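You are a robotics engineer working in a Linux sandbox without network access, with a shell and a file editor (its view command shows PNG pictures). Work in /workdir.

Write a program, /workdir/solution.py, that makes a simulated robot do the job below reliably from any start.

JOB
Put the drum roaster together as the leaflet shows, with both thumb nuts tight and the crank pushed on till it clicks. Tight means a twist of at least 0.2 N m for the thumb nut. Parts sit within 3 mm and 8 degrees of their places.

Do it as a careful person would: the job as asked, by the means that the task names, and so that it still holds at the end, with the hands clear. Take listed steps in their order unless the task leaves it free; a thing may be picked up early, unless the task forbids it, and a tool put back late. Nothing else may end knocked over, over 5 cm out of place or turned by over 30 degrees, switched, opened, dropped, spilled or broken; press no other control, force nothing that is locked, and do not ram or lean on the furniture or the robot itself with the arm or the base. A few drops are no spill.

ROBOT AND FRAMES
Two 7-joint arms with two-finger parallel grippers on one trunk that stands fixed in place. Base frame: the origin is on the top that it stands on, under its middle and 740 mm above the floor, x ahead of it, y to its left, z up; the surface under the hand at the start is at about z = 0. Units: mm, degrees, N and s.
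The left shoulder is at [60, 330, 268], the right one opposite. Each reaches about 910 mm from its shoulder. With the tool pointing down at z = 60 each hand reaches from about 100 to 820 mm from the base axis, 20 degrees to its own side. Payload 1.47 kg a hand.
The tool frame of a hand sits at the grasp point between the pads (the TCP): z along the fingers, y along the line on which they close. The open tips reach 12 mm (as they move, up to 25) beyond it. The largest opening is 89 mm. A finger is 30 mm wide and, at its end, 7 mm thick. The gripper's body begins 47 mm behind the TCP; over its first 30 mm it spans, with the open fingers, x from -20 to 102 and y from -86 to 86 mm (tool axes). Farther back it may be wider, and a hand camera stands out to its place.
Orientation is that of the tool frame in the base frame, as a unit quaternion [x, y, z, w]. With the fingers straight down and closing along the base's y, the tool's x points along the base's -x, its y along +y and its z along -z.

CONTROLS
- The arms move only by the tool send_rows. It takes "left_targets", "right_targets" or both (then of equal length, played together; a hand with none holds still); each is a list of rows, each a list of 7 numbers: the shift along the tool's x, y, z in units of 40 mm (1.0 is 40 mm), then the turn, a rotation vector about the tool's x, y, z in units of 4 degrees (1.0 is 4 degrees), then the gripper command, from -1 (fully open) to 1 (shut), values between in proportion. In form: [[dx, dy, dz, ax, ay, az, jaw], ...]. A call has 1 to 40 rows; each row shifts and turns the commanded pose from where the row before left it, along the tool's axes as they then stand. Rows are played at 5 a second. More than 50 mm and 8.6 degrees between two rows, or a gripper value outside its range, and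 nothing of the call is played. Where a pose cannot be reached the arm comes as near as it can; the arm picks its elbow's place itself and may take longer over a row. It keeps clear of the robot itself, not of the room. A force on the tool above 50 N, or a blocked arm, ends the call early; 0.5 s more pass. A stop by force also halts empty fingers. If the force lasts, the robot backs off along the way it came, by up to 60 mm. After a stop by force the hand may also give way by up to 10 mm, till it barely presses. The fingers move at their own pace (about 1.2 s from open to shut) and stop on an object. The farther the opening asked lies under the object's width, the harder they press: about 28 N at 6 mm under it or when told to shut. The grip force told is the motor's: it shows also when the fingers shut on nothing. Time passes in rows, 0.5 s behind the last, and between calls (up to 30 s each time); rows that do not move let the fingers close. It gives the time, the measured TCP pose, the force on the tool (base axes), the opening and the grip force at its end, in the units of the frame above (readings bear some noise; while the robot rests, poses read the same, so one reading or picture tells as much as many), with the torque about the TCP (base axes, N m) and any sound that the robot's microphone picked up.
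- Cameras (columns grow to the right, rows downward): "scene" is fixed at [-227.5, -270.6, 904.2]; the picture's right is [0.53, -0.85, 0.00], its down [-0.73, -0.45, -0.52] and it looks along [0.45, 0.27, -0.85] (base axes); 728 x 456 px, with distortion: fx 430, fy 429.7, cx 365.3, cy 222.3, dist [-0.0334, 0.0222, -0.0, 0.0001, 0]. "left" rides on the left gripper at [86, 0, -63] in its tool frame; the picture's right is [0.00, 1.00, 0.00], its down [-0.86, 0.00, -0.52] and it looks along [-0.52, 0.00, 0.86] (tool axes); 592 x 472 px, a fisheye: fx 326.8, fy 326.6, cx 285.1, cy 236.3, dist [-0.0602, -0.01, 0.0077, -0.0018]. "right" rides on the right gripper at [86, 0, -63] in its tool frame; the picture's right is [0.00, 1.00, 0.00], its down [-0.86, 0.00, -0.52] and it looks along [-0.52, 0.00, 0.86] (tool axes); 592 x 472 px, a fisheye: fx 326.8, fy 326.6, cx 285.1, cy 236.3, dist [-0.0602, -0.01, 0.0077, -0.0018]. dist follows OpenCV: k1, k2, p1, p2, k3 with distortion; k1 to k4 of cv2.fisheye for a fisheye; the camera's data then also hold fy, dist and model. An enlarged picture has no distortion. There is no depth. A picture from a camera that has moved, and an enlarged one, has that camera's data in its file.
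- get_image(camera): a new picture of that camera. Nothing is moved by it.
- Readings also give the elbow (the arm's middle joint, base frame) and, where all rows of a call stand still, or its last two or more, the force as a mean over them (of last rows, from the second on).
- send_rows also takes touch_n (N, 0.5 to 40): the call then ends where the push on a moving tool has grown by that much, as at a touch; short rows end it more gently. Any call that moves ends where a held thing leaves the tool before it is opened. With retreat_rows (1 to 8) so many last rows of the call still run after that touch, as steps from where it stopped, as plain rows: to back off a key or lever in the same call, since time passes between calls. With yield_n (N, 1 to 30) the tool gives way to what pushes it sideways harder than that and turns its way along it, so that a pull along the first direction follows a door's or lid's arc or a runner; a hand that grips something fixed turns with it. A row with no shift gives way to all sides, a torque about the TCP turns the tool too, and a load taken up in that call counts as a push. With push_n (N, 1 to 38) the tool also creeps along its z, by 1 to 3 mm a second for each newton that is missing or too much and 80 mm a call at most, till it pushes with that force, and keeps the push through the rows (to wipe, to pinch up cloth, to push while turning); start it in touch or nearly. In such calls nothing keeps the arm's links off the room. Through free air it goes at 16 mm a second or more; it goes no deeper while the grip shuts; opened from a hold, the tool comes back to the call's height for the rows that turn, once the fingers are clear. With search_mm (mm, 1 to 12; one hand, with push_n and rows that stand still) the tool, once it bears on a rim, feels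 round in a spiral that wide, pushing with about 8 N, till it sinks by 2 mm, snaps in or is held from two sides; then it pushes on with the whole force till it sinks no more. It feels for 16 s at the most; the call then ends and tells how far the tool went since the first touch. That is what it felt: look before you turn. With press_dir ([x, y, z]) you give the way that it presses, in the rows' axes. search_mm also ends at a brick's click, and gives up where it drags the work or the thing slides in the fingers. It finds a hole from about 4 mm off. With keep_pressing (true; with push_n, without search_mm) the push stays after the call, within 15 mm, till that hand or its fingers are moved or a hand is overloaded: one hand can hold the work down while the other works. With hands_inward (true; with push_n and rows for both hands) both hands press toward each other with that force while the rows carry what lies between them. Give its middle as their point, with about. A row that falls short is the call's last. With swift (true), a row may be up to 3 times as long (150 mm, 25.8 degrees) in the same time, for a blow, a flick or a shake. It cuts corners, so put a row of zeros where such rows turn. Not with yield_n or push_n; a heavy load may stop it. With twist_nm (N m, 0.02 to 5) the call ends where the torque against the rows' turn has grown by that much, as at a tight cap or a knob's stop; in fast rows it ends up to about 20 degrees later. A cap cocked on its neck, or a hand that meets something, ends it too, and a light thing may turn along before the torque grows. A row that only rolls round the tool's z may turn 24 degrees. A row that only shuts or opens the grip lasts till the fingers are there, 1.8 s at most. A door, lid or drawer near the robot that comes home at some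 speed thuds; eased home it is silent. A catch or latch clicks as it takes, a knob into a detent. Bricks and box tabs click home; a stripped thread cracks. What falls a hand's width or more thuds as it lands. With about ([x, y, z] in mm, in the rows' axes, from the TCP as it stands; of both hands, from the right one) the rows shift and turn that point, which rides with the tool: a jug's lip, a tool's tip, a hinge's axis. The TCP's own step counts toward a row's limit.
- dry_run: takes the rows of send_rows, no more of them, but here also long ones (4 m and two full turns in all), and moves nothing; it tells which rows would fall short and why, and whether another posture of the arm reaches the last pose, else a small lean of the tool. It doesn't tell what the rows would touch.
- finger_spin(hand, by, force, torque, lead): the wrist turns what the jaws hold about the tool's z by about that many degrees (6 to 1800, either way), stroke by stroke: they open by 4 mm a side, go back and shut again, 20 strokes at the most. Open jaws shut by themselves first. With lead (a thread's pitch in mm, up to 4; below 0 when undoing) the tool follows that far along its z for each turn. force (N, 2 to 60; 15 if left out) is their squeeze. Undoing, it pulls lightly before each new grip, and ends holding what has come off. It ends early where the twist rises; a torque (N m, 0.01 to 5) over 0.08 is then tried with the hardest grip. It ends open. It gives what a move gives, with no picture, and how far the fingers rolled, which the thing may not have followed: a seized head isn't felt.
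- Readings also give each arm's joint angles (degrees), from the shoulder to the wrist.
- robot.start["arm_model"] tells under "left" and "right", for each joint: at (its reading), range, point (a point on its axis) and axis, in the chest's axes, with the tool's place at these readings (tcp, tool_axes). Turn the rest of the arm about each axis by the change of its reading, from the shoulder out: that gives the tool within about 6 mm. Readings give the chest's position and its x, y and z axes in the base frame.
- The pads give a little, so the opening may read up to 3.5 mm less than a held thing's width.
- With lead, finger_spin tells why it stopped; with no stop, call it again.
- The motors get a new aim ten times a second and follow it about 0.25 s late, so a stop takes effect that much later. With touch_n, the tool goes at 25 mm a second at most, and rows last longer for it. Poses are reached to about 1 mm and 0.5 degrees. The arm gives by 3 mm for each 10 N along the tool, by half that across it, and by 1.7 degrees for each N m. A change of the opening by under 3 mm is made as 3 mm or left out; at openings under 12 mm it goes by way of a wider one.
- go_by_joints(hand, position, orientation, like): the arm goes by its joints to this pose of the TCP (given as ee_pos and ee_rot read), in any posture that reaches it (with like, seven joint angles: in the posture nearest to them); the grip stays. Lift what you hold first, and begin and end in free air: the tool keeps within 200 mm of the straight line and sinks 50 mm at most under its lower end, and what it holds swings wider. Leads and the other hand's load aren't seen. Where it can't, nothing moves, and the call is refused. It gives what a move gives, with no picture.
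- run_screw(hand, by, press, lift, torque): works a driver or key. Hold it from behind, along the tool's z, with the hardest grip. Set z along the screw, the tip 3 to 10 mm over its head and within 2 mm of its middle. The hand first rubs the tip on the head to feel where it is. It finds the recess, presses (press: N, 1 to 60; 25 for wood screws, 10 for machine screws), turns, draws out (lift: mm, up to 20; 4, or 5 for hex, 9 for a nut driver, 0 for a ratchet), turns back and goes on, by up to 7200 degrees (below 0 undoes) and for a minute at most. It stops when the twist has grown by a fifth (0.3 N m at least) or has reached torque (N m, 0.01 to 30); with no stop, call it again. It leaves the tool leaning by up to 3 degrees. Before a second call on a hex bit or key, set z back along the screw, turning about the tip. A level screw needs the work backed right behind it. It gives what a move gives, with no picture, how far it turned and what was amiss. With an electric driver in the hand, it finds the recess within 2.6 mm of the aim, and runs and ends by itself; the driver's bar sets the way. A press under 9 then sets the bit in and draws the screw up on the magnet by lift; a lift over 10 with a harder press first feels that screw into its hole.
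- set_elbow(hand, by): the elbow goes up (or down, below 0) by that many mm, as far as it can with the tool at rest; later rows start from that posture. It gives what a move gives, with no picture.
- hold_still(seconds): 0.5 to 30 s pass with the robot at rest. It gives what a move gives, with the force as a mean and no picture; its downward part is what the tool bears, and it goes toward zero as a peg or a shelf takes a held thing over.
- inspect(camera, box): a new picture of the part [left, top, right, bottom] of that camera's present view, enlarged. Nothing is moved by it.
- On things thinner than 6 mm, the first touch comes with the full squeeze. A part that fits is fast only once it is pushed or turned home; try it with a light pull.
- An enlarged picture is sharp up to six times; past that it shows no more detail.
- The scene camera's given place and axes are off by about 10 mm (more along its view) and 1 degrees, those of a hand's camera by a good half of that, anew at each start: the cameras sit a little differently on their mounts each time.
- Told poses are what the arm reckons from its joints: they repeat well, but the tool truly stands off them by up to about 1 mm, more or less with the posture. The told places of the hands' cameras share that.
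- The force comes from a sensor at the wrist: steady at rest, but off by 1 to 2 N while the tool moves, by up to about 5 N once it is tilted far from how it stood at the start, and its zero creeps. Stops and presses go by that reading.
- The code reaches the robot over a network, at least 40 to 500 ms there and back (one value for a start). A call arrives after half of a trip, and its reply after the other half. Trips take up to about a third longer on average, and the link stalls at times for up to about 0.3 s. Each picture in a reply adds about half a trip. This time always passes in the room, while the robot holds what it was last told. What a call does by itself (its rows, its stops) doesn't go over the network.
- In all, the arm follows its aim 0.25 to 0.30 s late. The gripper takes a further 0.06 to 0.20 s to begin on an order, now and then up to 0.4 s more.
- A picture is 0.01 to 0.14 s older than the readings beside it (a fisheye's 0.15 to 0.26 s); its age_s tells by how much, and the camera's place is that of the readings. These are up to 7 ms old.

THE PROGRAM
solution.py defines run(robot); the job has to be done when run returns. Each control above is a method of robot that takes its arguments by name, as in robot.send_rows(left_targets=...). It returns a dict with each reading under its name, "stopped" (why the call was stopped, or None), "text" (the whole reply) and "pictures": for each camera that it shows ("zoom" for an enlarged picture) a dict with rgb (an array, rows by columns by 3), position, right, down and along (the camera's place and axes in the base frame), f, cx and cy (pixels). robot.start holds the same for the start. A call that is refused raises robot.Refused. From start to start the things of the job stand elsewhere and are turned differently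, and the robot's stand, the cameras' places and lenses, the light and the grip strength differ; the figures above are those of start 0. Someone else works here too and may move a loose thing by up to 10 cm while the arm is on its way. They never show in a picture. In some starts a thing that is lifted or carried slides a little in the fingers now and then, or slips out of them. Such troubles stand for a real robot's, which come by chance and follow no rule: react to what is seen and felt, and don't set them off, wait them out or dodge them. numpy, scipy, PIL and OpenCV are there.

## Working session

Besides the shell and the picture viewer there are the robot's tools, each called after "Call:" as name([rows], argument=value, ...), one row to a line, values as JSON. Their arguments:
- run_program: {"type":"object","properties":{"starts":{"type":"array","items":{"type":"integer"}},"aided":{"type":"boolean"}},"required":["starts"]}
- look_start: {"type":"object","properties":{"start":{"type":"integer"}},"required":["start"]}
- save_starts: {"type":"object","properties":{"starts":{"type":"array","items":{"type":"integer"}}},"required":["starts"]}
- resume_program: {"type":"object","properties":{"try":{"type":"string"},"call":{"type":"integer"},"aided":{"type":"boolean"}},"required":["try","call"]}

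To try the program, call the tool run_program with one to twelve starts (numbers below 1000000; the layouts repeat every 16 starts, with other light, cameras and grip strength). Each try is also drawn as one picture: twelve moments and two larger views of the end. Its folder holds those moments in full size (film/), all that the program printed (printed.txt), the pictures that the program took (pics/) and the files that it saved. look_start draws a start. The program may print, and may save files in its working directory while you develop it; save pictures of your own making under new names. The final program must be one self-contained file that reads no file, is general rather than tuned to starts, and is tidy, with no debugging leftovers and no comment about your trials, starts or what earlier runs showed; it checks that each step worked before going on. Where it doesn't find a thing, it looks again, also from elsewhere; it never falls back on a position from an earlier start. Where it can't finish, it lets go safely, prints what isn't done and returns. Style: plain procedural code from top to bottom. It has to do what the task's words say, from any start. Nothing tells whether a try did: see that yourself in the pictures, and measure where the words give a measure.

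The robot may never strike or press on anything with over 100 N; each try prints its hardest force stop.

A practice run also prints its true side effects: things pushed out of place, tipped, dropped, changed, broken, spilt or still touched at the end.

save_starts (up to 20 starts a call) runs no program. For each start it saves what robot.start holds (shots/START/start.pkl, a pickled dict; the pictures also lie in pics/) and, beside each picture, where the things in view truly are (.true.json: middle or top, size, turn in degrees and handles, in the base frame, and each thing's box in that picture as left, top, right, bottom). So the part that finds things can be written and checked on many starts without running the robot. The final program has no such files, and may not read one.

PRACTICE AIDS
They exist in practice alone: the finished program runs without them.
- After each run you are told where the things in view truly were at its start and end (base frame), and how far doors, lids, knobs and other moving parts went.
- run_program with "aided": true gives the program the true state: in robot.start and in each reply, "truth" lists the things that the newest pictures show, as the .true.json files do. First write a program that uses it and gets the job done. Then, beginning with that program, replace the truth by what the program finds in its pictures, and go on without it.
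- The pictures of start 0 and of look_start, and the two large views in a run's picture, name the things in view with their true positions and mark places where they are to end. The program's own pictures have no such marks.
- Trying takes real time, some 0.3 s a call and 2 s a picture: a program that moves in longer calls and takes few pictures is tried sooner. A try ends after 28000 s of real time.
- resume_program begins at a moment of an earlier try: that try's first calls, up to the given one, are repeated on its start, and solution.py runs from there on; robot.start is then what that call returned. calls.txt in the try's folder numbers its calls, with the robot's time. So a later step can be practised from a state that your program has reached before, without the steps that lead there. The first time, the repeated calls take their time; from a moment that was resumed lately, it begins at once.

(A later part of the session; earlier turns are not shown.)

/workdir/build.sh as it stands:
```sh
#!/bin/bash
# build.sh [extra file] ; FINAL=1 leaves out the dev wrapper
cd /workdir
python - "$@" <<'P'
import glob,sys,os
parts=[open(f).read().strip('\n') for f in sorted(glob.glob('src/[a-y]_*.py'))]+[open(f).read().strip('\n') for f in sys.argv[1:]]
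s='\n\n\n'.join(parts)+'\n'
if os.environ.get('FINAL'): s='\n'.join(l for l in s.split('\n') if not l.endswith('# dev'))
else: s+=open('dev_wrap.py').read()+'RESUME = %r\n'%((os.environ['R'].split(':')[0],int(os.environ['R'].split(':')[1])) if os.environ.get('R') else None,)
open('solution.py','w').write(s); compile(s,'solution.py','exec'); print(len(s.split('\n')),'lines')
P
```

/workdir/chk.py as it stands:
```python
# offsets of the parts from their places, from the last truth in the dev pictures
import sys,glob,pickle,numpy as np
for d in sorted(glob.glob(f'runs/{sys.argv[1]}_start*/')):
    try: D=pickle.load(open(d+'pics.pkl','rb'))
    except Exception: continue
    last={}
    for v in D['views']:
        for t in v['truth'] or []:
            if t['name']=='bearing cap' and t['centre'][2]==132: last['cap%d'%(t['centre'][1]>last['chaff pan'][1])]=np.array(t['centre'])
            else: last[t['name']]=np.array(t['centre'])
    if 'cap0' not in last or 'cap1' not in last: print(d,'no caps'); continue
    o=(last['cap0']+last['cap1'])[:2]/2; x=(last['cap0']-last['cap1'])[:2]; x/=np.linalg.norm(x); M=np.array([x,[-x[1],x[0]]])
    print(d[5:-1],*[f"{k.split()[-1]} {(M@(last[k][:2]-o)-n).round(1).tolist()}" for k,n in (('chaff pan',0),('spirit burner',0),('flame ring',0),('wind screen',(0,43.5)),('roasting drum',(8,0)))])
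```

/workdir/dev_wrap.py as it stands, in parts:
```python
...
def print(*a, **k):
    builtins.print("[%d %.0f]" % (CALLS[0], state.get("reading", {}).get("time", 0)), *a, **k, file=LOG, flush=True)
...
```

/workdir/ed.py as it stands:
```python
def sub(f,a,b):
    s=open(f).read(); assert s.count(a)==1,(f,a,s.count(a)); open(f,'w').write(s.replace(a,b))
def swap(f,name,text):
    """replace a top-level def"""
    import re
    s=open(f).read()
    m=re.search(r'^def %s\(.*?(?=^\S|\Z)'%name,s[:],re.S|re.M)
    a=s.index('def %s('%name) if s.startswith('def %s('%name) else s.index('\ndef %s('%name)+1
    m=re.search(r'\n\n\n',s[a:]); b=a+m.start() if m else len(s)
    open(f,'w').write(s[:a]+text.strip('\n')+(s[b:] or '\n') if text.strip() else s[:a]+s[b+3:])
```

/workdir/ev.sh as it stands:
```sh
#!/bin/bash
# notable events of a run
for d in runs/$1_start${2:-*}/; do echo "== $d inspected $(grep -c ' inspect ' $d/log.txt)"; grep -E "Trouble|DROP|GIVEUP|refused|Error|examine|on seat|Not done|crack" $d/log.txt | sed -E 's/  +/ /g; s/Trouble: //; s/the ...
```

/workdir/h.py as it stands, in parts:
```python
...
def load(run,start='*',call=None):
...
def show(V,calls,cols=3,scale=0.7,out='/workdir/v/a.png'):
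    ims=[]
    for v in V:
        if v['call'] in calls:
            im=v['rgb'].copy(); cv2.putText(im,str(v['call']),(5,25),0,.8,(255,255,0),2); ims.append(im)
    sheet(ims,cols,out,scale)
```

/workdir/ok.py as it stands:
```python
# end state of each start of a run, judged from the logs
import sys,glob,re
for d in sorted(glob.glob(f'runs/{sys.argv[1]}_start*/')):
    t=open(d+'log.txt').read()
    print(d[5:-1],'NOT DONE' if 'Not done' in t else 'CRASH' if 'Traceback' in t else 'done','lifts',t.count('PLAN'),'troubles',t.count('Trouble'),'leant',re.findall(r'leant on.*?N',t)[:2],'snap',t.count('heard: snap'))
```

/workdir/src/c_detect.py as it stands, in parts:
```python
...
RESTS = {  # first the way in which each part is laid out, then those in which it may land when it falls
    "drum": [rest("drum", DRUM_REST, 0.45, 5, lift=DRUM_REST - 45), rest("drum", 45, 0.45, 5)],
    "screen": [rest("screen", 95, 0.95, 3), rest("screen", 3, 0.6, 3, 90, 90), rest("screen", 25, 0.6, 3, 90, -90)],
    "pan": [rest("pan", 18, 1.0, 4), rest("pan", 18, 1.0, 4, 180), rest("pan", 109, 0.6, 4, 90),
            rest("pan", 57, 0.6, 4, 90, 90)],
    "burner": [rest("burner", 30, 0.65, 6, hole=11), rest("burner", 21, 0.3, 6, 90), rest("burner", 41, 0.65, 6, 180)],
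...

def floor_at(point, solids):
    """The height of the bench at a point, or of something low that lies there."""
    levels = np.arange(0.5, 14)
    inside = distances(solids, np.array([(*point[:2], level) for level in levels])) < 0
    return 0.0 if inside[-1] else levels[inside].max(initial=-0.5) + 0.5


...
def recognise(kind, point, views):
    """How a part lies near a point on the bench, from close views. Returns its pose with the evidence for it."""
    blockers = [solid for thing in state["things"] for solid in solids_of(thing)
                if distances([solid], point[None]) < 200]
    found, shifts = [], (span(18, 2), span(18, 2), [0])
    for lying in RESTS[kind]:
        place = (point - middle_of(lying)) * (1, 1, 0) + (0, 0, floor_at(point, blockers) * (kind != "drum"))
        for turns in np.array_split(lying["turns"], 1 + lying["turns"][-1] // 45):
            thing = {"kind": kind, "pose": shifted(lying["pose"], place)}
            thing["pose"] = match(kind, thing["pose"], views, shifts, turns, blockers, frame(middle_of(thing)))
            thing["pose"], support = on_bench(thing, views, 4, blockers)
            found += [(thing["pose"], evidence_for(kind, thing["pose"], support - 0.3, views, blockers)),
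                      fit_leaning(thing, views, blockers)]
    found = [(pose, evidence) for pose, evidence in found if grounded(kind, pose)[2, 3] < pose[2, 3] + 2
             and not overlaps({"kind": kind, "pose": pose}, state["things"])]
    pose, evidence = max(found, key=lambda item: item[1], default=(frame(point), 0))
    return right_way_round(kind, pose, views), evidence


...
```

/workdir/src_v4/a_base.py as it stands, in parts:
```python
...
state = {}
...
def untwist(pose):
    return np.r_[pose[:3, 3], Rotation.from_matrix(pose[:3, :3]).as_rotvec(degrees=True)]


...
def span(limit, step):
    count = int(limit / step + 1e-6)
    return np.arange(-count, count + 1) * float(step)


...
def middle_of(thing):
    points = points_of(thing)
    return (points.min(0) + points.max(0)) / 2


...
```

```bash
cd /workdir && cp -r src src_v5 && python - <<'P'
from ed import *
sub('src/c_detect.py','''    found, shifts = [], (span(18, 2), span(18, 2), [0])
    for lying in RESTS[kind]:
        place = (point - middle_of(lying)) * (1, 1, 0) + (0, 0, floor_at(point, blockers) * (kind != "drum"))
''','''    found, shifts = [], (span(18, 2), span(18, 2), [0])
    floors = [floor_at(point + (x, y, 0), blockers) * (kind != "drum") for x in span(16, 8) for y in span(16, 8)]
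    for lying, floor in itertools.product(RESTS[kind], {min(floors), max(floors)}):
        place = (point - middle_of(lying)) * (1, 1, 0) + (0, 0, floor)
''')
P
cat > t1.py <<'P'
from h import *
V=load(41,84,78)
for call in (98,131,155,176):
    state.update(pickle.loads(pickle.load(open('runs/041_start84/pics.pkl','rb'))['snaps'][call]))
    state['things']=[t for t in state['things'] if t['kind']!='pan']
    vs=[v for v in V if v['call']<=call][-2:]
    t=time.time(); pose,ev=recognise('pan',np.array([313,21,9.]),vs); print([v['call'] for v in vs],untwist(pose),ev,time.time()-t)
show(V,[v['call'] for v in vs]+[108,110],2,0.7)
P
python t1.py
```

```text
[94, 98] [313.96  21.02   4.47   0.57   1.85 178.46] 99.098714736829 14.44618535041809
[128, 131] [314.57  21.15   4.12   0.01   1.4  178.47] 131.3163517632331 12.605376958847046
[152, 155] [314.52  21.09   3.8   -0.23   0.61 178.46] 114.02044753194976 12.100238800048828
[173, 176] [314.67  20.96   3.94  -0.11   1.22 178.47] 102.52451984748703 12.595667839050293
```

View /workdir/v/a.png

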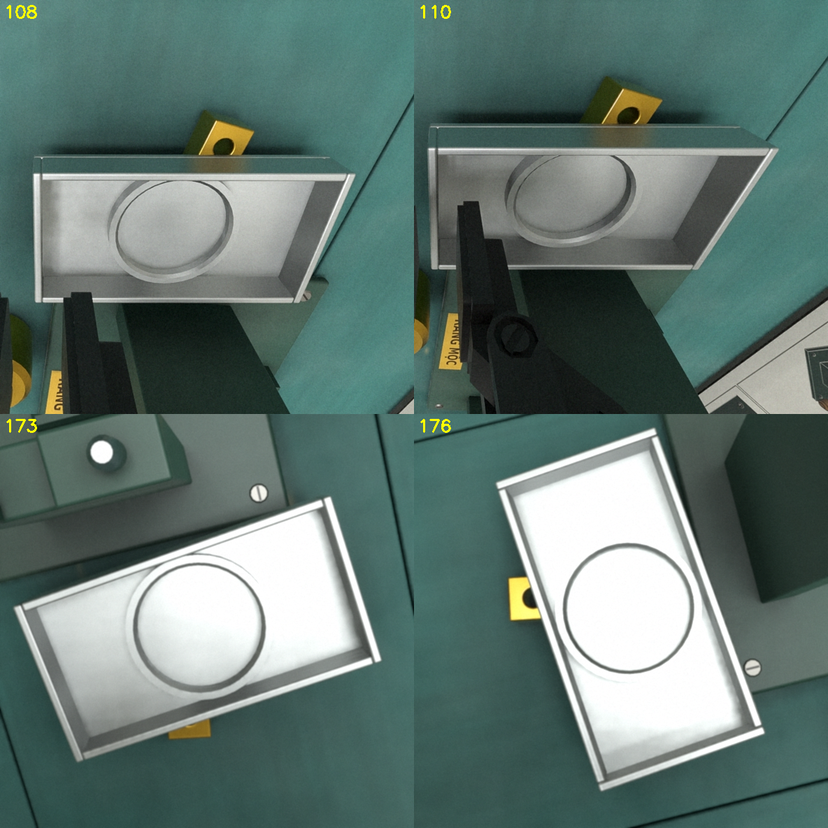

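```bash
cd /workdir && python - <<'P'
from ed import *
sub('src/c_detect.py','''def floor_at(point, solids):
    """The height of the bench at a point, or of something low that lies there."""
    levels = np.arange(0.5, 14)
''','''def floor_at(point, solids, limit=14):
    """The height of the bench at a point, or of something that lies there and is lower than the limit."""
    levels = np.arange(0.5, limit)
''')
sub('src/c_detect.py','''    floors = [floor_at(point + (x, y, 0), blockers) * (kind != "drum") for x in span(16, 8) for y in span(16, 8)]
    for lying, floor in itertools.product(RESTS[kind], {min(floors), max(floors)}):
        place = (point - middle_of(lying)) * (1, 1, 0) + (0, 0, floor)
''','''    highest = max(floor_at(point + (x, y, 0), blockers, 24) for x in span(6, 6) for y in span(6, 6))
    for lying, floor in itertools.product(RESTS[kind], {0} if kind == "drum" else {floor_at(point, blockers), highest}):
        place = (point - middle_of(lying)) * (1, 1, 0) + (0, 0, floor)
''')
P
python t1.py
```

```text
[94, 98] [313.23  20.4   13.9   -0.06   0.06  -1.56] 237.17921750028412 25.30142307281494
[128, 131] [313.46  20.46  13.86  -0.17  -0.04  -1.53] 271.00274097625896 24.758207321166992
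[152, 155] [313.4   20.32  13.56  -0.06   0.19 178.47] 308.82079876444095 23.983869314193726
[173, 176] [313.3   20.27  14.08  -0.2    0.35 178.49] 205.38909176681733 23.932878255844116
```

```bash
cd /workdir && ./build.sh && df -h . | tail -1
```

```text
2139 lines
/dev/vda        252G   13G   69G  16% /
```

Call:
run_program(starts=[87,88,89,90,91], aided=true)

```text
start 87: the program ran to its end; ended at 994 s after 391 calls; force stops 0; side effects: none; picture: runs/042_start87/film.png
truly, at the start (base frame, mm): chaff pan middle [215.0, -191.0, 9.0], turned -98.0 degrees; spirit burner middle [430.0, -3.0, 21.0], turned 113.0 degrees; flame ring middle [190.0, -353.0, 9.0], turned -159.0 degrees; wind screen middle [146.0, 109.0, 48.0], turned -42.0 degrees; roasting drum middle [362.0, -363.0, 52.0], turned -88.0 degrees; bearing cap middle [254.0, 153.0, 7.0], turned 86.0 degrees; bearing cap middle [317.0, 84.0, 7.0], turned 69.0 degrees; thumb nut middle [280.0, 16.0, 7.0], turned -153.0 degrees; thumb nut middle [112.0, -216.0, 7.0], turned 151.0 degrees; roaster crank middle [430.0, -500.0, 11.0], turned -84.0 degrees; drum rest middle [353.0, -363.0, 6.0], turned -88.0 degrees; leaflet middle [616.0, -228.0, 133.0], turned -94.0 degrees
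truly, at the end (base frame, mm): chaff pan middle [351.0, -175.0, 15.0], turned 83.0 degrees; spirit burner middle [351.0, -175.0, 30.0], turned -23.0 degrees; flame ring middle [352.0, -175.0, 51.0], turned 105.0 degrees; wind screen middle [395.0, -180.0, 54.0], turned -97.0 degrees; roasting drum middle [350.0, -183.0, 125.0], turned -7.0 degrees; bearing cap middle [342.0, -260.0, 132.0], turned -97.0 degrees; bearing cap middle [362.0, -91.0, 132.0], turned 83.0 degrees; thumb nut middle [379.0, -93.0, 146.0], turned -165.0 degrees; thumb nut middle [359.0, -262.0, 146.0], turned 79.0 degrees; roaster crank middle [332.0, -304.0, 98.0], turned 173.0 degrees; ring burr middle [367.0, 709.0, 13.0], turned -97.0 degrees; grounds drawer middle [352.0, 409.0, 22.0], turned -97.0 degrees; mill hopper middle [506.0, 733.0, 28.0], turned -97.0 degrees; burr spindle middle [496.0, 401.0, 67.0], turned -97.0 degrees

start 88: the program ran to its end; ended at 991 s after 420 calls; force stops 0; side effects: none; picture: runs/042_start88/film.png
truly, at the start (base frame, mm): chaff pan middle [163.0, 174.0, 9.0], turned 1.0 degrees; spirit burner middle [459.0, -10.0, 21.0], turned 58.0 degrees; flame ring middle [106.0, -97.0, 9.0], turned 78.0 degrees; wind screen middle [423.0, 266.0, 48.0], turned -101.0 degrees; roasting drum middle [269.0, -193.0, 52.0], turned -91.0 degrees; bearing cap middle [141.0, 88.0, 7.0], turned 180.0 degrees; bearing cap middle [202.0, 254.0, 7.0], turned -84.0 degrees; thumb nut middle [328.0, 173.0, 7.0], turned -128.0 degrees; thumb nut middle [350.0, 218.0, 7.0], turned 162.0 degrees; roaster crank middle [193.0, -326.0, 11.0], turned 106.0 degrees; leaflet middle [600.0, -43.0, 133.0], turned -95.0 degrees; mill crank middle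 [394.0, 493.0, 15.0], turned -4.0 degrees; drum rest middle [260.0, -193.0, 6.0], turned -91.0 degrees; wooden crank grip middle [272.0, 501.0, 19.0], turned -94.0 degrees; burr spindle middle [449.0, 594.0, 67.0], turned -94.0 degrees
truly, at the end (base frame, mm): chaff pan middle [332.0, 11.0, 15.0], turned 86.0 degrees; spirit burner middle [333.0, 12.0, 30.0], turned 84.0 degrees; flame ring middle [333.0, 12.0, 51.0], turned -179.0 degrees; wind screen middle [377.0, 9.0, 54.0], turned -94.0 degrees; roasting drum middle [332.0, 3.0, 125.0], turned -4.0 degrees; bearing cap middle [338.0, 96.0, 132.0], turned -94.0 degrees; bearing cap middle [327.0, -74.0, 132.0], turned 86.0 degrees; thumb nut middle [345.0, -75.0, 146.0], turned 70.0 degrees; thumb nut middle [357.0, 95.0, 146.0], turned -144.0 degrees; roaster crank middle [323.0, -119.0, 98.0], turned 175.0 degrees; burr spindle middle [449.0, 594.0, 67.0], turned -94.0 degrees; grounds drawer middle [305.0, 594.0, 22.0], turned -94.0 degrees; wooden crank grip middle [272.0, 501.0, 19.0], turned -94.0 degrees; drilled block middle [449.0, 594.0, 10.0], turned -94.0 degrees; mill crank middle [394.0, 493.0, 15.0], turned -4.0 degrees

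start 89: the program ran to its end; ended at 1094 s after 454 calls; force stops 0; side effects: none; picture: runs/042_start89/film.png
truly, at the start (base frame, mm): chaff pan middle [133.0, -79.0, 9.0], turned 80.0 degrees; spirit burner middle [438.0, 118.0, 21.0], turned 177.0 degrees; flame ring middle [216.0, 104.0, 9.0], turned 110.0 degrees; wind screen middle [41.0, 158.0, 48.0], turned 138.0 degrees; roasting drum middle [343.0, -313.0, 52.0], turned -103.0 degrees; bearing cap middle [278.0, 112.0, 7.0], turned -148.0 degrees; bearing cap middle [270.0, 193.0, 7.0], turned 105.0 degrees; thumb nut middle [417.0, -128.0, 7.0], turned 177.0 degrees; thumb nut middle [138.0, 29.0, 7.0], turned 0.0 degrees; roaster crank middle [280.0, -460.0, 11.0], turned 23.0 degrees; leaflet middle [602.0, -109.0, 133.0], turned -96.0 degrees; drum rest middle [335.0, -311.0, 6.0], turned -103.0 degrees
truly, at the end (base frame, mm): chaff pan middle [329.0, -82.0, 15.0], turned -96.0 degrees; spirit burner middle [330.0, -82.0, 30.0], turned 41.0 degrees; flame ring middle [330.0, -82.0, 51.0], turned -105.0 degrees; wind screen middle [373.0, -87.0, 54.0], turned -96.0 degrees; roasting drum middle [328.0, -89.0, 125.0], turned -6.0 degrees; bearing cap middle [338.0, 3.0, 132.0], turned -96.0 degrees; bearing cap middle [321.0, -166.0, 132.0], turned -96.0 degrees; thumb nut middle [356.0, 1.0, 146.0], turned 78.0 degrees; thumb nut middle [339.0, -168.0, 146.0], turned -129.0 degrees; roaster crank middle [316.0, -211.0, 98.0], turned 171.0 degrees; grounds drawer middle [319.0, 502.0, 22.0], turned -96.0 degrees; burr spindle middle [463.0, 498.0, 67.0], turned -96.0 degrees; drilled block middle [463.0, 498.0, 10.0], turned -96.0 degrees; wooden crank grip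 middle [283.0, 410.0, 19.0], turned -96.0 degrees; ring burr middle [328.0, 803.0, 13.0], turned -96.0 degrees; mill crank middle [405.0, 398.0, 15.0], turned -6.0 degrees

start 90: the program ran to its end; ended at 973 s after 409 calls; force stops 0; side effects: none; picture: runs/042_start90/film.png
truly, at the start (base frame, mm): chaff pan middle [90.0, 122.0, 9.0], turned 15.0 degrees; spirit burner middle [406.0, 226.0, 21.0], turned -93.0 degrees; flame ring middle [238.0, -345.0, 9.0], turned 52.0 degrees; wind screen middle [299.0, 263.0, 48.0], turned -147.0 degrees; roasting drum middle [231.0, -232.0, 52.0], turned -91.0 degrees; bearing cap middle [340.0, 153.0, 7.0], turned 7.0 degrees; bearing cap middle [232.0, 99.0, 7.0], turned -160.0 degrees; thumb nut middle [451.0, 169.0, 7.0], turned 124.0 degrees; thumb nut middle [190.0, 313.0, 7.0], turned 59.0 degrees; roaster crank middle [186.0, -30.0, 11.0], turned 173.0 degrees; leaflet middle [538.0, -152.0, 133.0], turned -106.0 degrees; mill crank middle [375.0, 450.0, 15.0], turned -1.0 degrees
truly, at the end (base frame, mm): chaff pan middle [340.0, -35.0, 15.0], turned 89.0 degrees; spirit burner middle [340.0, -34.0, 30.0], turned 96.0 degrees; flame ring middle [340.0, -34.0, 51.0], turned -98.0 degrees; wind screen middle [383.0, -35.0, 54.0], turned -91.0 degrees; roasting drum middle [339.0, -42.0, 125.0], turned -1.0 degrees; bearing cap middle [339.0, -120.0, 132.0], turned -91.0 degrees; bearing cap middle [342.0, 51.0, 132.0], turned -91.0 degrees; thumb nut middle [359.0, 50.0, 146.0], turned -125.0 degrees; thumb nut middle [356.0, -120.0, 146.0], turned -27.0 degrees; roaster crank middle [335.0, -164.0, 98.0], turned 179.0 degrees; burr spindle middle [425.0, 554.0, 67.0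], turned -91.0 degrees; grounds drawer middle [281.0, 547.0, 22.0], turned -91.0 degrees; drilled block middle [425.0, 554.0, 10.0], turned -91.0 degrees; wooden crank grip middle [253.0, 452.0, 19.0], turned -91.0 degrees; mill crank middle [375.0, 450.0, 15.0], turned -1.0 degrees; leaflet middle [627.0, 711.0, 133.0], turned -91.0 degrees

start 91: the program ran to its end; ended at 1155 s after 510 calls; force stops 0; side effects: none; picture: runs/042_start91/film.png
truly, at the start (base frame, mm): chaff pan middle [139.0, -184.0, 9.0], turned 33.0 degrees; spirit burner middle [466.0, 59.0, 21.0], turned -100.0 degrees; flame ring middle [323.0, 110.0, 9.0], turned -150.0 degrees; wind screen middle [155.0, 164.0, 48.0], turned -56.0 degrees; roasting drum middle [391.0, -308.0, 52.0], turned -84.0 degrees; bearing cap middle [392.0, 298.0, 7.0], turned -17.0 degrees; bearing cap middle [122.0, -9.0, 7.0], turned 129.0 degrees; thumb nut middle [238.0, -61.0, 7.0], turned 171.0 degrees; thumb nut middle [265.0, 81.0, 7.0], turned 163.0 degrees; roaster crank middle [477.0, -412.0, 11.0], turned -110.0 degrees; leaflet middle [637.0, -22.0, 133.0], turned -85.0 degrees; drum rest middle [382.0, -309.0, 6.0], turned -84.0 degrees
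truly, at the end (base frame, mm): chaff pan middle [374.0, -86.0, 15.0], turned -84.0 degrees; wind screen middle [417.0, -81.0, 54.0], turned -84.0 degrees; roasting drum middle [375.0, -94.0, 125.0], turned 7.0 degrees; bearing cap middle [365.0, -1.0, 132.0], turned 97.0 degrees; bearing cap middle [384.0, -170.0, 132.0], turned 96.0 degrees; thumb nut middle [382.0, 1.0, 146.0], turned 38.0 degrees; thumb nut middle [401.0, -168.0, 146.0], turned 71.0 degrees; roaster crank middle [385.0, -216.0, 98.0], turned -173.0 degrees; burr spindle middle [380.0, 509.0, 67.0], turned -83.0 degrees; leaflet middle [559.0, 691.0, 133.0], turned -83.0 degrees; drilled block middle [380.0, 509.0, 10.0], turned -83.0 degrees; grounds drawer middle [238.0, 482.0, 22.0], turned -83.0 degrees; mill hopper middle [312.0, 833.0, 28.0], turned -83.0 degrees; mill crank middle [345.0, 399.0, 15.0], turned 7.0 degrees; wooden crank grip middle [223.0, 385.0, 19.0], turned -83.0 degrees; drum rest middle [382.0, -309.0, 6.0], turned -84.0 degrees
```

```bash
cd /workdir; python ok.py 042; python chk.py 042; ./ev.sh 042
```

```text
042_start87 done lifts 12 troubles 0 leant [] snap 1
042_start88 done lifts 13 troubles 0 leant [] snap 1
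042_start89 done lifts 14 troubles 1 leant [] snap 1
042_start90 done lifts 13 troubles 0 leant [] snap 1
042_start91 done lifts 16 troubles 3 leant [] snap 1
042_start87 pan [-0.4, -1.1] burner [-0.4, -1.1] ring [-0.5, -0.1] screen [-0.6, -0.3] drum [-0.3, -1.1]
042_start88 pan [0.0, -0.5] burner [-1.0, 0.4] ring [-1.0, 0.4] screen [-0.9, 1.0] drum [0.0, 0.0]
042_start89 pan [0.5, -0.4] burner [0.4, 0.5] ring [0.4, 0.5] screen [1.1, 0.3] drum [-0.4, -0.7]
042_start90 pan [0.5, -0.5] burner [-0.5, -0.5] ring [-0.5, -0.5] screen [-0.2, -1.0] drum [-0.5, -1.4]
042_start91 pan [0.4, -0.6] burner [0.4, -0.6] ring [-0.6, -0.4] screen [0.3, -0.8] drum [0.5, -0.5]
== runs/042_start87/ inspected 10
== runs/042_start88/ inspected 10
== runs/042_start89/ inspected 10
[131 219] the ring is not where it was.
[149 250] examine ring [197. 167. 9.] [0. 0. 1.] 0 67
== runs/042_start90/ inspected 10
== runs/042_start91/ inspected 10
[300 474] SLIP did not get through
[316 504] examine cap [159. -51. 7.] [0. 0. 1.] 0 105
[393 796] SLIP did not get through
[414 833] examine nut [266. 79. 7.] [0. 0. 1.] 0 69
[429 862] SLIP did not get through
[449 897] examine nut [265. 79. 7.] [0. 0. 1.] 0 67
```

Call:
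run_program(starts=[92,93,94,95,96], aided=true)

```text
start 92: the program ran to its end; ended at 974 s after 383 calls; force stops 0; side effects: none; picture: runs/043_start92/film.png
truly, at the start (base frame, mm): chaff pan middle [223.0, 122.0, 9.0], turned 20.0 degrees; spirit burner middle [389.0, 130.0, 21.0], turned -115.0 degrees; flame ring middle [224.0, 38.0, 9.0], turned 85.0 degrees; wind screen middle [535.0, 266.0, 48.0], turned -126.0 degrees; roasting drum middle [397.0, -231.0, 52.0], turned -92.0 degrees; bearing cap middle [490.0, 24.0, 7.0], turned -83.0 degrees; bearing cap middle [450.0, 115.0, 7.0], turned 19.0 degrees; thumb nut middle [354.0, 219.0, 7.0], turned -14.0 degrees; thumb nut middle [227.0, 272.0, 7.0], turned -175.0 degrees; roaster crank middle [471.0, -333.0, 11.0], turned 178.0 degrees; drum rest middle [388.0, -231.0, 6.0], turned -92.0 degrees; leaflet middle [643.0, -51.0, 133.0], turned -90.0 degrees; wooden crank grip middle [279.0, 437.0, 19.0], turned -90.0 degrees; mill crank middle [401.0, 436.0, 15.0], turned 0.0 degrees
truly, at the end (base frame, mm): chaff pan middle [370.0, -49.0, 15.0], turned 90.0 degrees; spirit burner middle [371.0, -49.0, 30.0], turned 34.0 degrees; flame ring middle [371.0, -48.0, 51.0], turned -146.0 degrees; wind screen middle [413.0, -49.0, 54.0], turned -90.0 degrees; roasting drum middle [369.0, -57.0, 125.0], turned 180.0 degrees; bearing cap middle [369.0, -134.0, 132.0], turned -90.0 degrees; bearing cap middle [371.0, 36.0, 132.0], turned 89.0 degrees; thumb nut middle [388.0, 36.0, 146.0], turned -8.0 degrees; thumb nut middle [387.0, -134.0, 146.0], turned 61.0 degrees; roaster crank middle [368.0, -179.0, 98.0], turned 179.0 degrees; burr spindle middle [450.0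, 541.0, 67.0], turned -90.0 degrees; grounds drawer middle [306.0, 532.0, 22.0], turned -90.0 degrees; drilled block middle [450.0, 541.0, 10.0], turned -90.0 degrees; wooden crank grip middle [279.0, 437.0, 19.0], turned -90.0 degrees; mill crank middle [401.0, 436.0, 15.0], turned 0.0 degrees

start 93: the program ran to its end; ended at 1200 s after 527 calls; force stops 0; side effects: none; picture: runs/043_start93/film.png
truly, at the start (base frame, mm): chaff pan middle [151.0, 54.0, 9.0], turned -91.0 degrees; spirit burner middle [411.0, 146.0, 21.0], turned -77.0 degrees; flame ring middle [86.0, -181.0, 9.0], turned 65.0 degrees; wind screen middle [459.0, 343.0, 48.0], turned -159.0 degrees; roasting drum middle [331.0, -159.0, 52.0], turned -102.0 degrees; bearing cap middle [169.0, 227.0, 7.0], turned 60.0 degrees; bearing cap middle [323.0, 240.0, 7.0], turned -11.0 degrees; thumb nut middle [411.0, 252.0, 7.0], turned -50.0 degrees; thumb nut middle [366.0, 364.0, 7.0], turned -166.0 degrees; roaster crank middle [176.0, -305.0, 11.0], turned 133.0 degrees; leaflet middle [602.0, 4.0, 133.0], turned -91.0 degrees; mill crank middle [414.0, 500.0, 15.0], turned -5.0 degrees; drum rest middle [323.0, -158.0, 6.0], turned -102.0 degrees; wooden crank grip middle [292.0, 510.0, 19.0], turned -95.0 degrees; burr spindle middle [470.0, 600.0, 67.0], turned -95.0 degrees
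truly, at the end (base frame, mm): chaff pan middle [346.0, 19.0, 15.0], turned 86.0 degrees; spirit burner middle [346.0, 19.0, 30.0], turned -151.0 degrees; flame ring middle [347.0, 19.0, 51.0], turned -141.0 degrees; wind screen middle [390.0, 15.0, 54.0], turned -94.0 degrees; roasting drum middle [345.0, 11.0, 125.0], turned -5.0 degrees; bearing cap middle [339.0, -67.0, 132.0], turned -95.0 degrees; bearing cap middle [354.0, 104.0, 132.0], turned 85.0 degrees; thumb nut middle [371.0, 102.0, 146.0], turned -53.0 degrees; thumb nut middle [357.0, -67.0, 146.0], turned 170.0 degrees; roaster crank middle [334.0, -110.0, 98.0], turned 175.0 degrees; grounds drawer middle [326.0, 602.0, 22.0], turned -95.0 degrees; burr spindle middle [470.0, 600.0, 67.0], turned -95.0 degrees; wooden crank grip middle [292.0, 510.0, 19.0], turned -95.0 degrees; drilled block middle [470.0, 600.0, 10.0], turned -95.0 degrees; mill crank middle [414.0, 500.0, 15.0], turned -5.0 degrees

start 94: the program ran to its end; ended at 1557 s after 582 calls; force stops 0; side effects: none; picture: runs/043_start94/film.png
truly, at the start (base frame, mm): chaff pan middle [124.0, 46.0, 9.0], turned 37.0 degrees; spirit burner middle [426.0, 320.0, 21.0], turned -5.0 degrees; flame ring middle [203.0, -117.0, 9.0], turned 148.0 degrees; wind screen middle [221.0, 432.0, 48.0], turned 86.0 degrees; roasting drum middle [359.0, -75.0, 52.0], turned -77.0 degrees; bearing cap middle [302.0, 420.0, 7.0], turned -34.0 degrees; bearing cap middle [180.0, 222.0, 7.0], turned -114.0 degrees; thumb nut middle [261.0, 263.0, 7.0], turned -132.0 degrees; thumb nut middle [434.0, 185.0, 7.0], turned -15.0 degrees; roaster crank middle [110.0, -146.0, 11.0], turned -45.0 degrees; drum rest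 middle [351.0, -77.0, 6.0], turned -77.0 degrees; leaflet middle [590.0, 135.0, 133.0], turned -84.0 degrees
truly, at the end (base frame, mm): chaff pan middle [319.0, 135.0, 15.0], turned 94.0 degrees; spirit burner middle [319.0, 134.0, 30.0], turned 129.0 degrees; flame ring middle [320.0, 134.0, 51.0], turned 146.0 degrees; wind screen middle [363.0, 139.0, 54.0], turned -86.0 degrees; roasting drum middle [319.0, 127.0, 125.0], turned 4.0 degrees; bearing cap middle [314.0, 220.0, 132.0], turned 94.0 degrees; bearing cap middle [325.0, 49.0, 132.0], turned -86.0 degrees; thumb nut middle [342.0, 51.0, 146.0], turned 56.0 degrees; thumb nut middle [331.0, 220.0, 146.0], turned 42.0 degrees; roaster crank middle [324.0, 5.0, 98.0], turned -176.0 degrees; burr spindle middle [355.0, 728.0, 67.0], turned -86.0 degrees; mill crank middle [314.0, 620.0, 15.0], turned 4.0 degrees; wooden crank grip middle [192.0, 612.0, 19.0], turned -86.0 degrees; drilled block middle [355.0, 728.0, 10.0], turned -86.0 degrees; grounds drawer middle [212.0, 709.0, 22.0], turned -86.0 degrees; drum rest middle [350.0, -77.0, 6.0], turned -77.0 degrees

start 95: the program ran to its end; ended at 1122 s after 456 calls; force stops 0; side effects: none; picture: runs/043_start95/film.png
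truly, at the start (base frame, mm): chaff pan middle [152.0, -25.0, 9.0], turned -70.0 degrees; spirit burner middle [164.0, 237.0, 21.0], turned 128.0 degrees; flame ring middle [246.0, -80.0, 9.0], turned 35.0 degrees; wind screen middle [295.0, 261.0, 48.0], turned 87.0 degrees; roasting drum middle [326.0, -192.0, 52.0], turned -88.0 degrees; bearing cap middle [423.0, 354.0, 7.0], turned 3.0 degrees; bearing cap middle [371.0, 263.0, 7.0], turned 35.0 degrees; thumb nut middle [207.0, 147.0, 7.0], turned 165.0 degrees; thumb nut middle [442.0, 192.0, 7.0], turned -12.0 degrees; roaster crank middle [121.0, -197.0, 11.0], turned 35.0 degrees; leaflet middle [598.0, 67.0, 133.0], turned -85.0 degrees; drum rest middle [317.0, -192.0, 6.0], turned -88.0 degrees
truly, at the end (base frame, mm): chaff pan middle [325.0, 42.0, 15.0], turned 96.0 degrees; spirit burner middle [326.0, 41.0, 30.0], turned -57.0 degrees; flame ring middle [326.0, 41.0, 51.0], turned 72.0 degrees; wind screen middle [369.0, 46.0, 54.0], turned -85.0 degrees; roasting drum middle [326.0, 33.0, 125.0], turned -175.0 degrees; bearing cap middle [318.0, 126.0, 132.0], turned 95.0 degrees; bearing cap middle [334.0, -43.0, 132.0], turned -85.0 degrees; thumb nut middle [336.0, 128.0, 146.0], turned 80.0 degrees; thumb nut middle [351.0, -41.0, 146.0], turned 68.0 degrees; roaster crank middle [334.0, -89.0, 98.0], turned -175.0 degrees; burr spindle middle [346.0, 636.0, 67.0], turned -85.0 degrees; drilled block middle [346.0, 636.0, 10.0], turned -85.0 degrees; mill crank middle [308.0, 527.0, 15.0], turned 5.0 degrees; grounds drawer middle [204.0, 613.0, 22.0], turned -85.0 degrees; wooden crank grip middle [186.0, 516.0, 19.0], turned -85.0 degrees; leaflet middle [529.0, 814.0, 133.0], turned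 -85.0 degrees

start 96: the program ran to its end; ended at 1174 s after 443 calls; force stops 0; side effects: none; picture: runs/043_start96/film.png
truly, at the start (base frame, mm): chaff pan middle [160.0, 42.0, 9.0], turned 153.0 degrees; spirit burner middle [248.0, 265.0, 21.0], turned 89.0 degrees; flame ring middle [62.0, -173.0, 9.0], turned 135.0 degrees; wind screen middle [265.0, 147.0, 48.0], turned 87.0 degrees; roasting drum middle [322.0, -201.0, 52.0], turned -96.0 degrees; bearing cap middle [476.0, 43.0, 7.0], turned 68.0 degrees; bearing cap middle [214.0, 364.0, 7.0], turned 22.0 degrees; thumb nut middle [461.0, 375.0, 7.0], turned -46.0 degrees; thumb nut middle [113.0, 129.0, 7.0], turned 17.0 degrees; roaster crank middle [352.0, -153.0, 11.0], turned 27.0 degrees; drum rest middle [313.0, -200.0, 6.0], turned -96.0 degrees; leaflet middle [620.0, -22.0, 133.0], turned -96.0 degrees
truly, at the end (base frame, mm): chaff pan middle [349.0, -3.0, 15.0], turned -96.0 degrees; spirit burner middle [349.0, -2.0, 30.0], turned -87.0 degrees; flame ring middle [350.0, -2.0, 51.0], turned -80.0 degrees; wind screen middle [393.0, -7.0, 54.0], turned -96.0 degrees; roasting drum middle [348.0, -11.0, 125.0], turned 174.0 degrees; bearing cap middle [358.0, 82.0, 132.0], turned 84.0 degrees; bearing cap middle [340.0, -88.0, 132.0], turned -96.0 degrees; thumb nut middle [376.0, 80.0, 146.0], turned 25.0 degrees; thumb nut middle [358.0, -89.0, 146.0], turned -153.0 degrees; roaster crank middle [335.0, -132.0, 98.0], turned -6.0 degrees; grounds drawer middle [341.0, 581.0, 22.0], turned -96.0 degrees; burr spindle middle [486.0, 576.0, 67.0], turned -96.0 degrees; wooden crank grip middle [306.0, 489.0, 19.0], turned -96.0 degrees; drilled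 block middle [486.0, 576.0, 10.0], turned -96.0 degrees; mill crank middle [427.0, 476.0, 15.0], turned -6.0 degrees
```

```bash
cd /workdir; python ok.py 043; python chk.py 043; ./ev.sh 043
```

```text
043_start92 done lifts 12 troubles 0 leant [] snap 1
043_start93 done lifts 15 troubles 4 leant [] snap 1
043_start94 done lifts 18 troubles 3 leant [] snap 1
043_start95 done lifts 14 troubles 1 leant [] snap 1
043_start96 done lifts 14 troubles 0 leant [] snap 1
043_start92 pan [0.0, 0.0] burner [-0.0, 1.0] ring [-1.0, 1.0] screen [-0.5, -0.5] drum [0.0, -0.9]
043_start93 pan [-0.5, -0.5] burner [-0.5, -0.5] ring [-0.5, 0.5] screen [-0.3, 0.1] drum [-0.4, -0.8]
043_start94 pan [-0.5, -0.5] burner [0.5, -0.5] ring [0.5, 0.5] screen [-1.7, 0.2] drum [-0.5, -1.0]
043_start95 pan [-0.6, -0.9] burner [0.5, -0.0] ring [0.5, -0.0] screen [-0.4, -0.3] drum [0.5, -0.8]
043_start96 pan [0.0, 0.0] burner [-1.0, -0.1] ring [-1.1, 0.9] screen [-0.7, 0.7] drum [0.1, -0.2]
== runs/043_start92/ inspected 10
== runs/043_start93/ inspected 10
[130 208] SLIP did not get through
[159 257] examine ring [ 103. -152. 9.] [0. 0. 1.] 0 86
[322 522] SLIP did not get through
[346 565] examine cap [180. 217. 6.] [0. 0. 1.] 0 91
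[352 585] the cap is not where it was.
[376 628] examine cap [252. 178. 6.] [0. 0. 1.] 0 56
[450 907] SLIP was stopped
[466 937] examine nut [574. 395. 7.] [0. 0. 1.] 3 67
== runs/043_start94/ inspected 10
[99 184] the pan has slipped.
[111 205] on seat pan [-2.32 -3.03 10.6 -0.66 1.71 0.55] 0.11
[111 205] askew on seat pan [-11. -20. 6. -6. 3. 23.] 413
[136 284] on seat pan [-0.49 -1.43 -1.03 -1.22 0.73 0.77] 0.21
[136 284] askew on seat pan [-0. -4. 6. -0. 0. 19.] 395
[162 373] on seat pan [ 0.59 0.25 1.21 -3.68 3.13 5.68] 0.22
[162 373] askew on seat pan [ 1. -2. 6. -0. 0. 17.] 326
[378 811] SLIP was stopped
[401 858] examine cap [189. 166. 6.] [0. 0. 1.] 0 89
[455 990] the nut is not where it was.
[474 1028] examine nut [433. 212. 7.] [0. 0. 1.] 0 97
== runs/043_start95/ inspected 10
[152 263] SLIP was stopped
[172 300] examine ring [277. -32. 15.] [0. 0. 1.] 0 87
== runs/043_start96/ inspected 10
```

Call:
run_program(starts=[97,98,99,100,101], aided=true)

```text
start 97: the program ran to its end; ended at 1113 s after 438 calls; force stops 0; side effects: none; picture: runs/044_start97/film.png
truly, at the start (base frame, mm): chaff pan middle [154.0, -6.0, 9.0], turned 79.0 degrees; spirit burner middle [171.0, -163.0, 21.0], turned 89.0 degrees; flame ring middle [134.0, -537.0, 9.0], turned -177.0 degrees; wind screen middle [401.0, 61.0, 48.0], turned -9.0 degrees; roasting drum middle [373.0, -415.0, 52.0], turned -77.0 degrees; bearing cap middle [284.0, 131.0, 7.0], turned -20.0 degrees; bearing cap middle [383.0, -12.0, 7.0], turned -24.0 degrees; thumb nut middle [259.0, -69.0, 7.0], turned -164.0 degrees; thumb nut middle [230.0, -131.0, 7.0], turned -20.0 degrees; roaster crank middle [194.0, -413.0, 11.0], turned -58.0 degrees; leaflet middle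 [571.0, -121.0, 133.0], turned -94.0 degrees; drum rest middle [365.0, -417.0, 6.0], turned -77.0 degrees
truly, at the end (base frame, mm): chaff pan middle [351.0, -170.0, 15.0], turned -95.0 degrees; spirit burner middle [351.0, -169.0, 30.0], turned -66.0 degrees; flame ring middle [351.0, -168.0, 51.0], turned 5.0 degrees; wind screen middle [394.0, -172.0, 54.0], turned -95.0 degrees; roasting drum middle [350.0, -176.0, 125.0], turned -5.0 degrees; bearing cap middle [358.0, -84.0, 132.0], turned 85.0 degrees; bearing cap middle [343.0, -254.0, 132.0], turned -95.0 degrees; thumb nut middle [376.0, -86.0, 146.0], turned 109.0 degrees; thumb nut middle [361.0, -255.0, 146.0], turned -56.0 degrees; roaster crank middle [339.0, -298.0, 98.0], turned 174.0 degrees; ring burr middle [338.0, 716.0, 13.0], turned -95.0 degrees; mill hopper middle [476.0, 744.0, 28.0], turned -95.0 degrees; grounds drawer middle [333.0, 415.0, 22.0], turned -95.0 degrees; burr spindle middle [477.0, 412.0, 67.0], turned -95.0 degrees; drum rest middle [364.0, -418.0, 6.0], turned -77.0 degrees

start 98: the program ran to its end; ended at 1093 s after 450 calls; force stops 0; side effects: none; picture: runs/044_start98/film.png
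truly, at the start (base frame, mm): chaff pan middle [147.0, -150.0, 9.0], turned -49.0 degrees; spirit burner middle [424.0, 247.0, 21.0], turned -113.0 degrees; flame ring middle [348.0, -425.0, 9.0], turned 88.0 degrees; wind screen middle [206.0, 26.0, 48.0], turned -120.0 degrees; roasting drum middle [389.0, -312.0, 52.0], turned -75.0 degrees; bearing cap middle [307.0, 31.0, 7.0], turned 139.0 degrees; bearing cap middle [426.0, 70.0, 7.0], turned -144.0 degrees; thumb nut middle [287.0, 117.0, 7.0], turned 141.0 degrees; thumb nut middle [158.0, 150.0, 7.0], turned 167.0 degrees; roaster crank middle [185.0, -381.0, 11.0], turned 74.0 degrees; leaflet middle [581.0, -2.0, 133.0], turned -86.0 degrees; drum rest middle [380.0, -315.0, 6.0], turned -75.0 degrees
truly, at the end (base frame, mm): chaff pan middle [358.0, -101.0, 15.0], turned -85.0 degrees; spirit burner middle [359.0, -101.0, 30.0], turned -24.0 degrees; wind screen middle [403.0, -98.0, 54.0], turned -86.0 degrees; roasting drum middle [359.0, -108.0, 125.0], turned 4.0 degrees; bearing cap middle [365.0, -186.0, 132.0], turned 94.0 degrees; bearing cap middle [353.0, -15.0, 132.0], turned -86.0 degrees; thumb nut middle [370.0, -15.0, 146.0], turned 54.0 degrees; thumb nut middle [383.0, -184.0, 146.0], turned 95.0 degrees; roaster crank middle [368.0, -230.0, 98.0], turned -177.0 degrees; burr spindle middle [389.0, 493.0, 67.0], turned -86.0 degrees; leaflet middle [575.0, 668.0, 133.0], turned -86.0 degrees; drilled block middle [389.0, 493.0, 10.0], turned -86.0 degrees; grounds drawer middle [246.0, 472.0, 22.0], turned -86.0 degrees; mill hopper middle [334.0, 820.0, 28.0], turned -86.0 degrees; ring burr middle [202.0, 770.0, 13.0], turned -86.0 degrees; mill crank middle [349.0, 385.0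, 15.0], turned 4.0 degrees

start 99: the program ran to its end; ended at 1308 s after 549 calls; force stops 0; side effects: none; picture: runs/044_start99/film.png
truly, at the start (base frame, mm): chaff pan middle [164.0, -11.0, 9.0], turned 74.0 degrees; spirit burner middle [301.0, 232.0, 21.0], turned -113.0 degrees; flame ring middle [427.0, -126.0, 9.0], turned -92.0 degrees; wind screen middle [435.0, 189.0, 48.0], turned -46.0 degrees; roasting drum middle [300.0, -244.0, 52.0], turned -95.0 degrees; bearing cap middle [450.0, -11.0, 7.0], turned -24.0 degrees; bearing cap middle [194.0, 166.0, 7.0], turned -29.0 degrees; thumb nut middle [138.0, -233.0, 7.0], turned 85.0 degrees; thumb nut middle [241.0, -15.0, 7.0], turned 108.0 degrees; roaster crank middle [161.0, -400.0, 11.0], turned 51.0 degrees; drum rest middle [292.0, -243.0, 6.0], turned -95.0 degrees; leaflet middle [591.0, -87.0, 133.0], turned -96.0 degrees
truly, at the end (base frame, mm): chaff pan middle [327.0, -59.0, 15.0], turned -94.0 degrees; spirit burner middle [327.0, -59.0, 30.0], turned 93.0 degrees; flame ring middle [327.0, -59.0, 51.0], turned -87.0 degrees; wind screen middle [370.0, -63.0, 54.0], turned -94.0 degrees; roasting drum middle [326.0, -67.0, 125.0], turned -4.0 degrees; bearing cap middle [321.0, -144.0, 132.0], turned 86.0 degrees; bearing cap middle [333.0, 26.0, 132.0], turned 86.0 degrees; thumb nut middle [351.0, 24.0, 146.0], turned 94.0 degrees; thumb nut middle [338.0, -145.0, 146.0], turned 54.0 degrees; roaster crank middle [317.0, -189.0, 98.0], turned 174.0 degrees; burr spindle middle [446.0, 523.0, 67.0], turned -94.0 degrees; grounds drawer middle [302.0, 524.0, 22.0], turned -94.0 degrees; drilled block middle [446.0, 524.0, 10.0], turned -94.0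 degrees; wooden crank grip middle [269.0, 432.0, 19.0], turned -94.0 degrees; mill crank middle [390.0, 422.0, 15.0], turned -4.0 degrees; ring burr middle [303.0, 825.0, 13.0], turned -94.0 degrees

start 100: the program ran to its end; ended at 1168 s after 475 calls; force stops 0; side effects: none; picture: runs/044_start100/film.png
truly, at the start (base frame, mm): chaff pan middle [157.0, 159.0, 9.0], turned -65.0 degrees; spirit burner middle [232.0, -60.0, 21.0], turned -119.0 degrees; flame ring middle [101.0, -227.0, 9.0], turned -16.0 degrees; wind screen middle [419.0, 192.0, 48.0], turned 56.0 degrees; roasting drum middle [305.0, -311.0, 52.0], turned -97.0 degrees; bearing cap middle [141.0, -20.0, 7.0], turned -36.0 degrees; bearing cap middle [322.0, 35.0, 7.0], turned 162.0 degrees; thumb nut middle [186.0, -214.0, 7.0], turned -136.0 degrees; thumb nut middle [163.0, -98.0, 7.0], turned -21.0 degrees; roaster crank middle [11.0, -191.0, 11.0], turned 106.0 degrees; leaflet middle [573.0, -134.0, 133.0], turned -100.0 degrees; drum rest middle [297.0, -310.0, 6.0], turned -97.0 degrees
truly, at the end (base frame, mm): chaff pan middle [314.0, -121.0, 15.0], turned 83.0 degrees; spirit burner middle [315.0, -122.0, 30.0], turned 64.0 degrees; flame ring middle [315.0, -122.0, 51.0], turned -93.0 degrees; wind screen middle [358.0, -127.0, 54.0], turned -97.0 degrees; roasting drum middle [313.0, -128.0, 125.0], turned -7.0 degrees; bearing cap middle [304.0, -206.0, 132.0], turned -97.0 degrees; bearing cap middle [325.0, -36.0, 132.0], turned -97.0 degrees; thumb nut middle [322.0, -208.0, 146.0], turned -168.0 degrees; thumb nut middle [343.0, -39.0, 146.0], turned 32.0 degrees; roaster crank middle [298.0, -250.0, 98.0], turned 169.0 degrees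; grounds drawer middle [316.0, 463.0, 22.0], turned -97.0 degrees; burr spindle middle [460.0, 456.0, 67.0], turned -97.0 degrees; ring burr middle [332.0, 763.0, 13.0], turned -97.0 degrees; drilled block middle [460.0, 456.0, 10.0], turned -97.0 degrees; mill hopper middle [470.0, 787.0, 28.0], turned -97.0 degrees; wooden crank grip middle [279.0, 372.0, 19.0], turned -97.0 degrees

start 101: the program ran to its end; ended at 1033 s after 459 calls; force stops 0; side effects: none; picture: runs/044_start101/film.png
truly, at the start (base frame, mm): chaff pan middle [173.0, -83.0, 9.0], turned 29.0 degrees; spirit burner middle [170.0, 154.0, 21.0], turned 176.0 degrees; flame ring middle [201.0, -321.0, 9.0], turned -164.0 degrees; wind screen middle [246.0, 323.0, 48.0], turned 163.0 degrees; roasting drum middle [320.0, -212.0, 52.0], turned -90.0 degrees; bearing cap middle [332.0, 166.0, 7.0], turned -176.0 degrees; bearing cap middle [428.0, 44.0, 7.0], turned -17.0 degrees; thumb nut middle [192.0, 68.0, 7.0], turned 127.0 degrees; thumb nut middle [55.0, 153.0, 7.0], turned 55.0 degrees; roaster crank middle [405.0, -327.0, 11.0], turned -21.0 degrees; leaflet middle [571.0, -81.0, 133.0], turned -90.0 degrees; drum rest middle [312.0, -212.0, 6.0], turned -90.0 degrees
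truly, at the end (base frame, mm): chaff pan middle [326.0, -12.0, 15.0], turned -90.0 degrees; spirit burner middle [325.0, -11.0, 30.0], turned -34.0 degrees; flame ring middle [325.0, -11.0, 51.0], turned -33.0 degrees; wind screen middle [369.0, -12.0, 54.0], turned -89.0 degrees; roasting drum middle [325.0, -19.0, 125.0], turned 1.0 degrees; bearing cap middle [326.0, -97.0, 132.0], turned 90.0 degrees; bearing cap middle [325.0, 74.0, 132.0], turned 90.0 degrees; thumb nut middle [343.0, 73.0, 146.0], turned 42.0 degrees; thumb nut middle [344.0, -97.0, 146.0], turned 149.0 degrees; roaster crank middle [323.0, -142.0, 98.0], turned -179.0 degrees; burr spindle middle [396.0, 579.0, 67.0], turned -90.0 degrees; grounds drawer middle [252.0, 568.0, 22.0], turned -90.0 degrees; drilled block middle [396.0, 579.0, 10.0], turned -90.0 degrees; wooden crank grip middle [227.0, 473.0, 19.0], turned -90.0 degrees; mill crank middle [349.0, 473.0, 15.0], turned 0.0 degrees; leaflet middle [594.0, 740.0, 133.0], turned -90.0 degrees
```

```bash
cd /workdir; python ok.py 044; python chk.py 044; ./ev.sh 044
```

```text
044_start100 done lifts 15 troubles 0 leant [] snap 1
044_start101 done lifts 14 troubles 0 leant [] snap 1
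044_start97 done lifts 14 troubles 1 leant [] snap 1
044_start98 done lifts 14 troubles 2 leant [] snap 1
044_start99 done lifts 16 troubles 3 leant [] snap 1
044_start100 pan [0.1, -0.5] burner [0.9, 0.6] ring [0.9, 0.6] screen [0.6, 0.4] drum [-0.9, -0.6]
044_start101 pan [0.5, 0.5] burner [-0.5, -0.5] ring [-0.5, -0.5] screen [0.8, -0.0] drum [-0.5, -0.5]
044_start97 pan [1.0, 0.6] burner [-0.0, 0.5] ring [-1.0, 0.4] screen [-0.8, 0.1] drum [-1.0, 0.1]
044_start98 pan [0.4, -1.0] burner [0.5, -0.0] ring [0.5, -0.0] screen [0.6, 0.6] drum [-0.5, -0.5]
044_start99 pan [0.0, 0.0] burner [0.0, 0.0] ring [0.0, 0.0] screen [1.0, -0.3] drum [0.1, -0.4]
== runs/044_start100/ inspected 10
[426 1079] ! go_by_joints refused it found no way there
== runs/044_start101/ inspected 10
== runs/044_start97/ inspected 10
[182 332] the screen has slid too far in the fingers.
== runs/044_start98/ inspected 10
[234 386] SLIP did not get through
[252 421] examine cap [425. 77. 7.] [0. 0. 1.] 0 86
[297 509] SLIP did not get through
[314 542] examine cap [353. 84. 7.] [0. 0. 1.] 0 115
== runs/044_start99/ inspected 10
[76 124] SLIP did not get through
[92 158] examine pan [169. -10. 9.] [0. 0. 1.] 0 460
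[324 551] SLIP did not get through
[344 590] examine cap [447. 97. 7.] [1. 0. 0.] 4 60
[352 616] the cap is not where it was.
[371 653] examine cap [447. 97. 7.] [0. 0. 1.] 0 55
```

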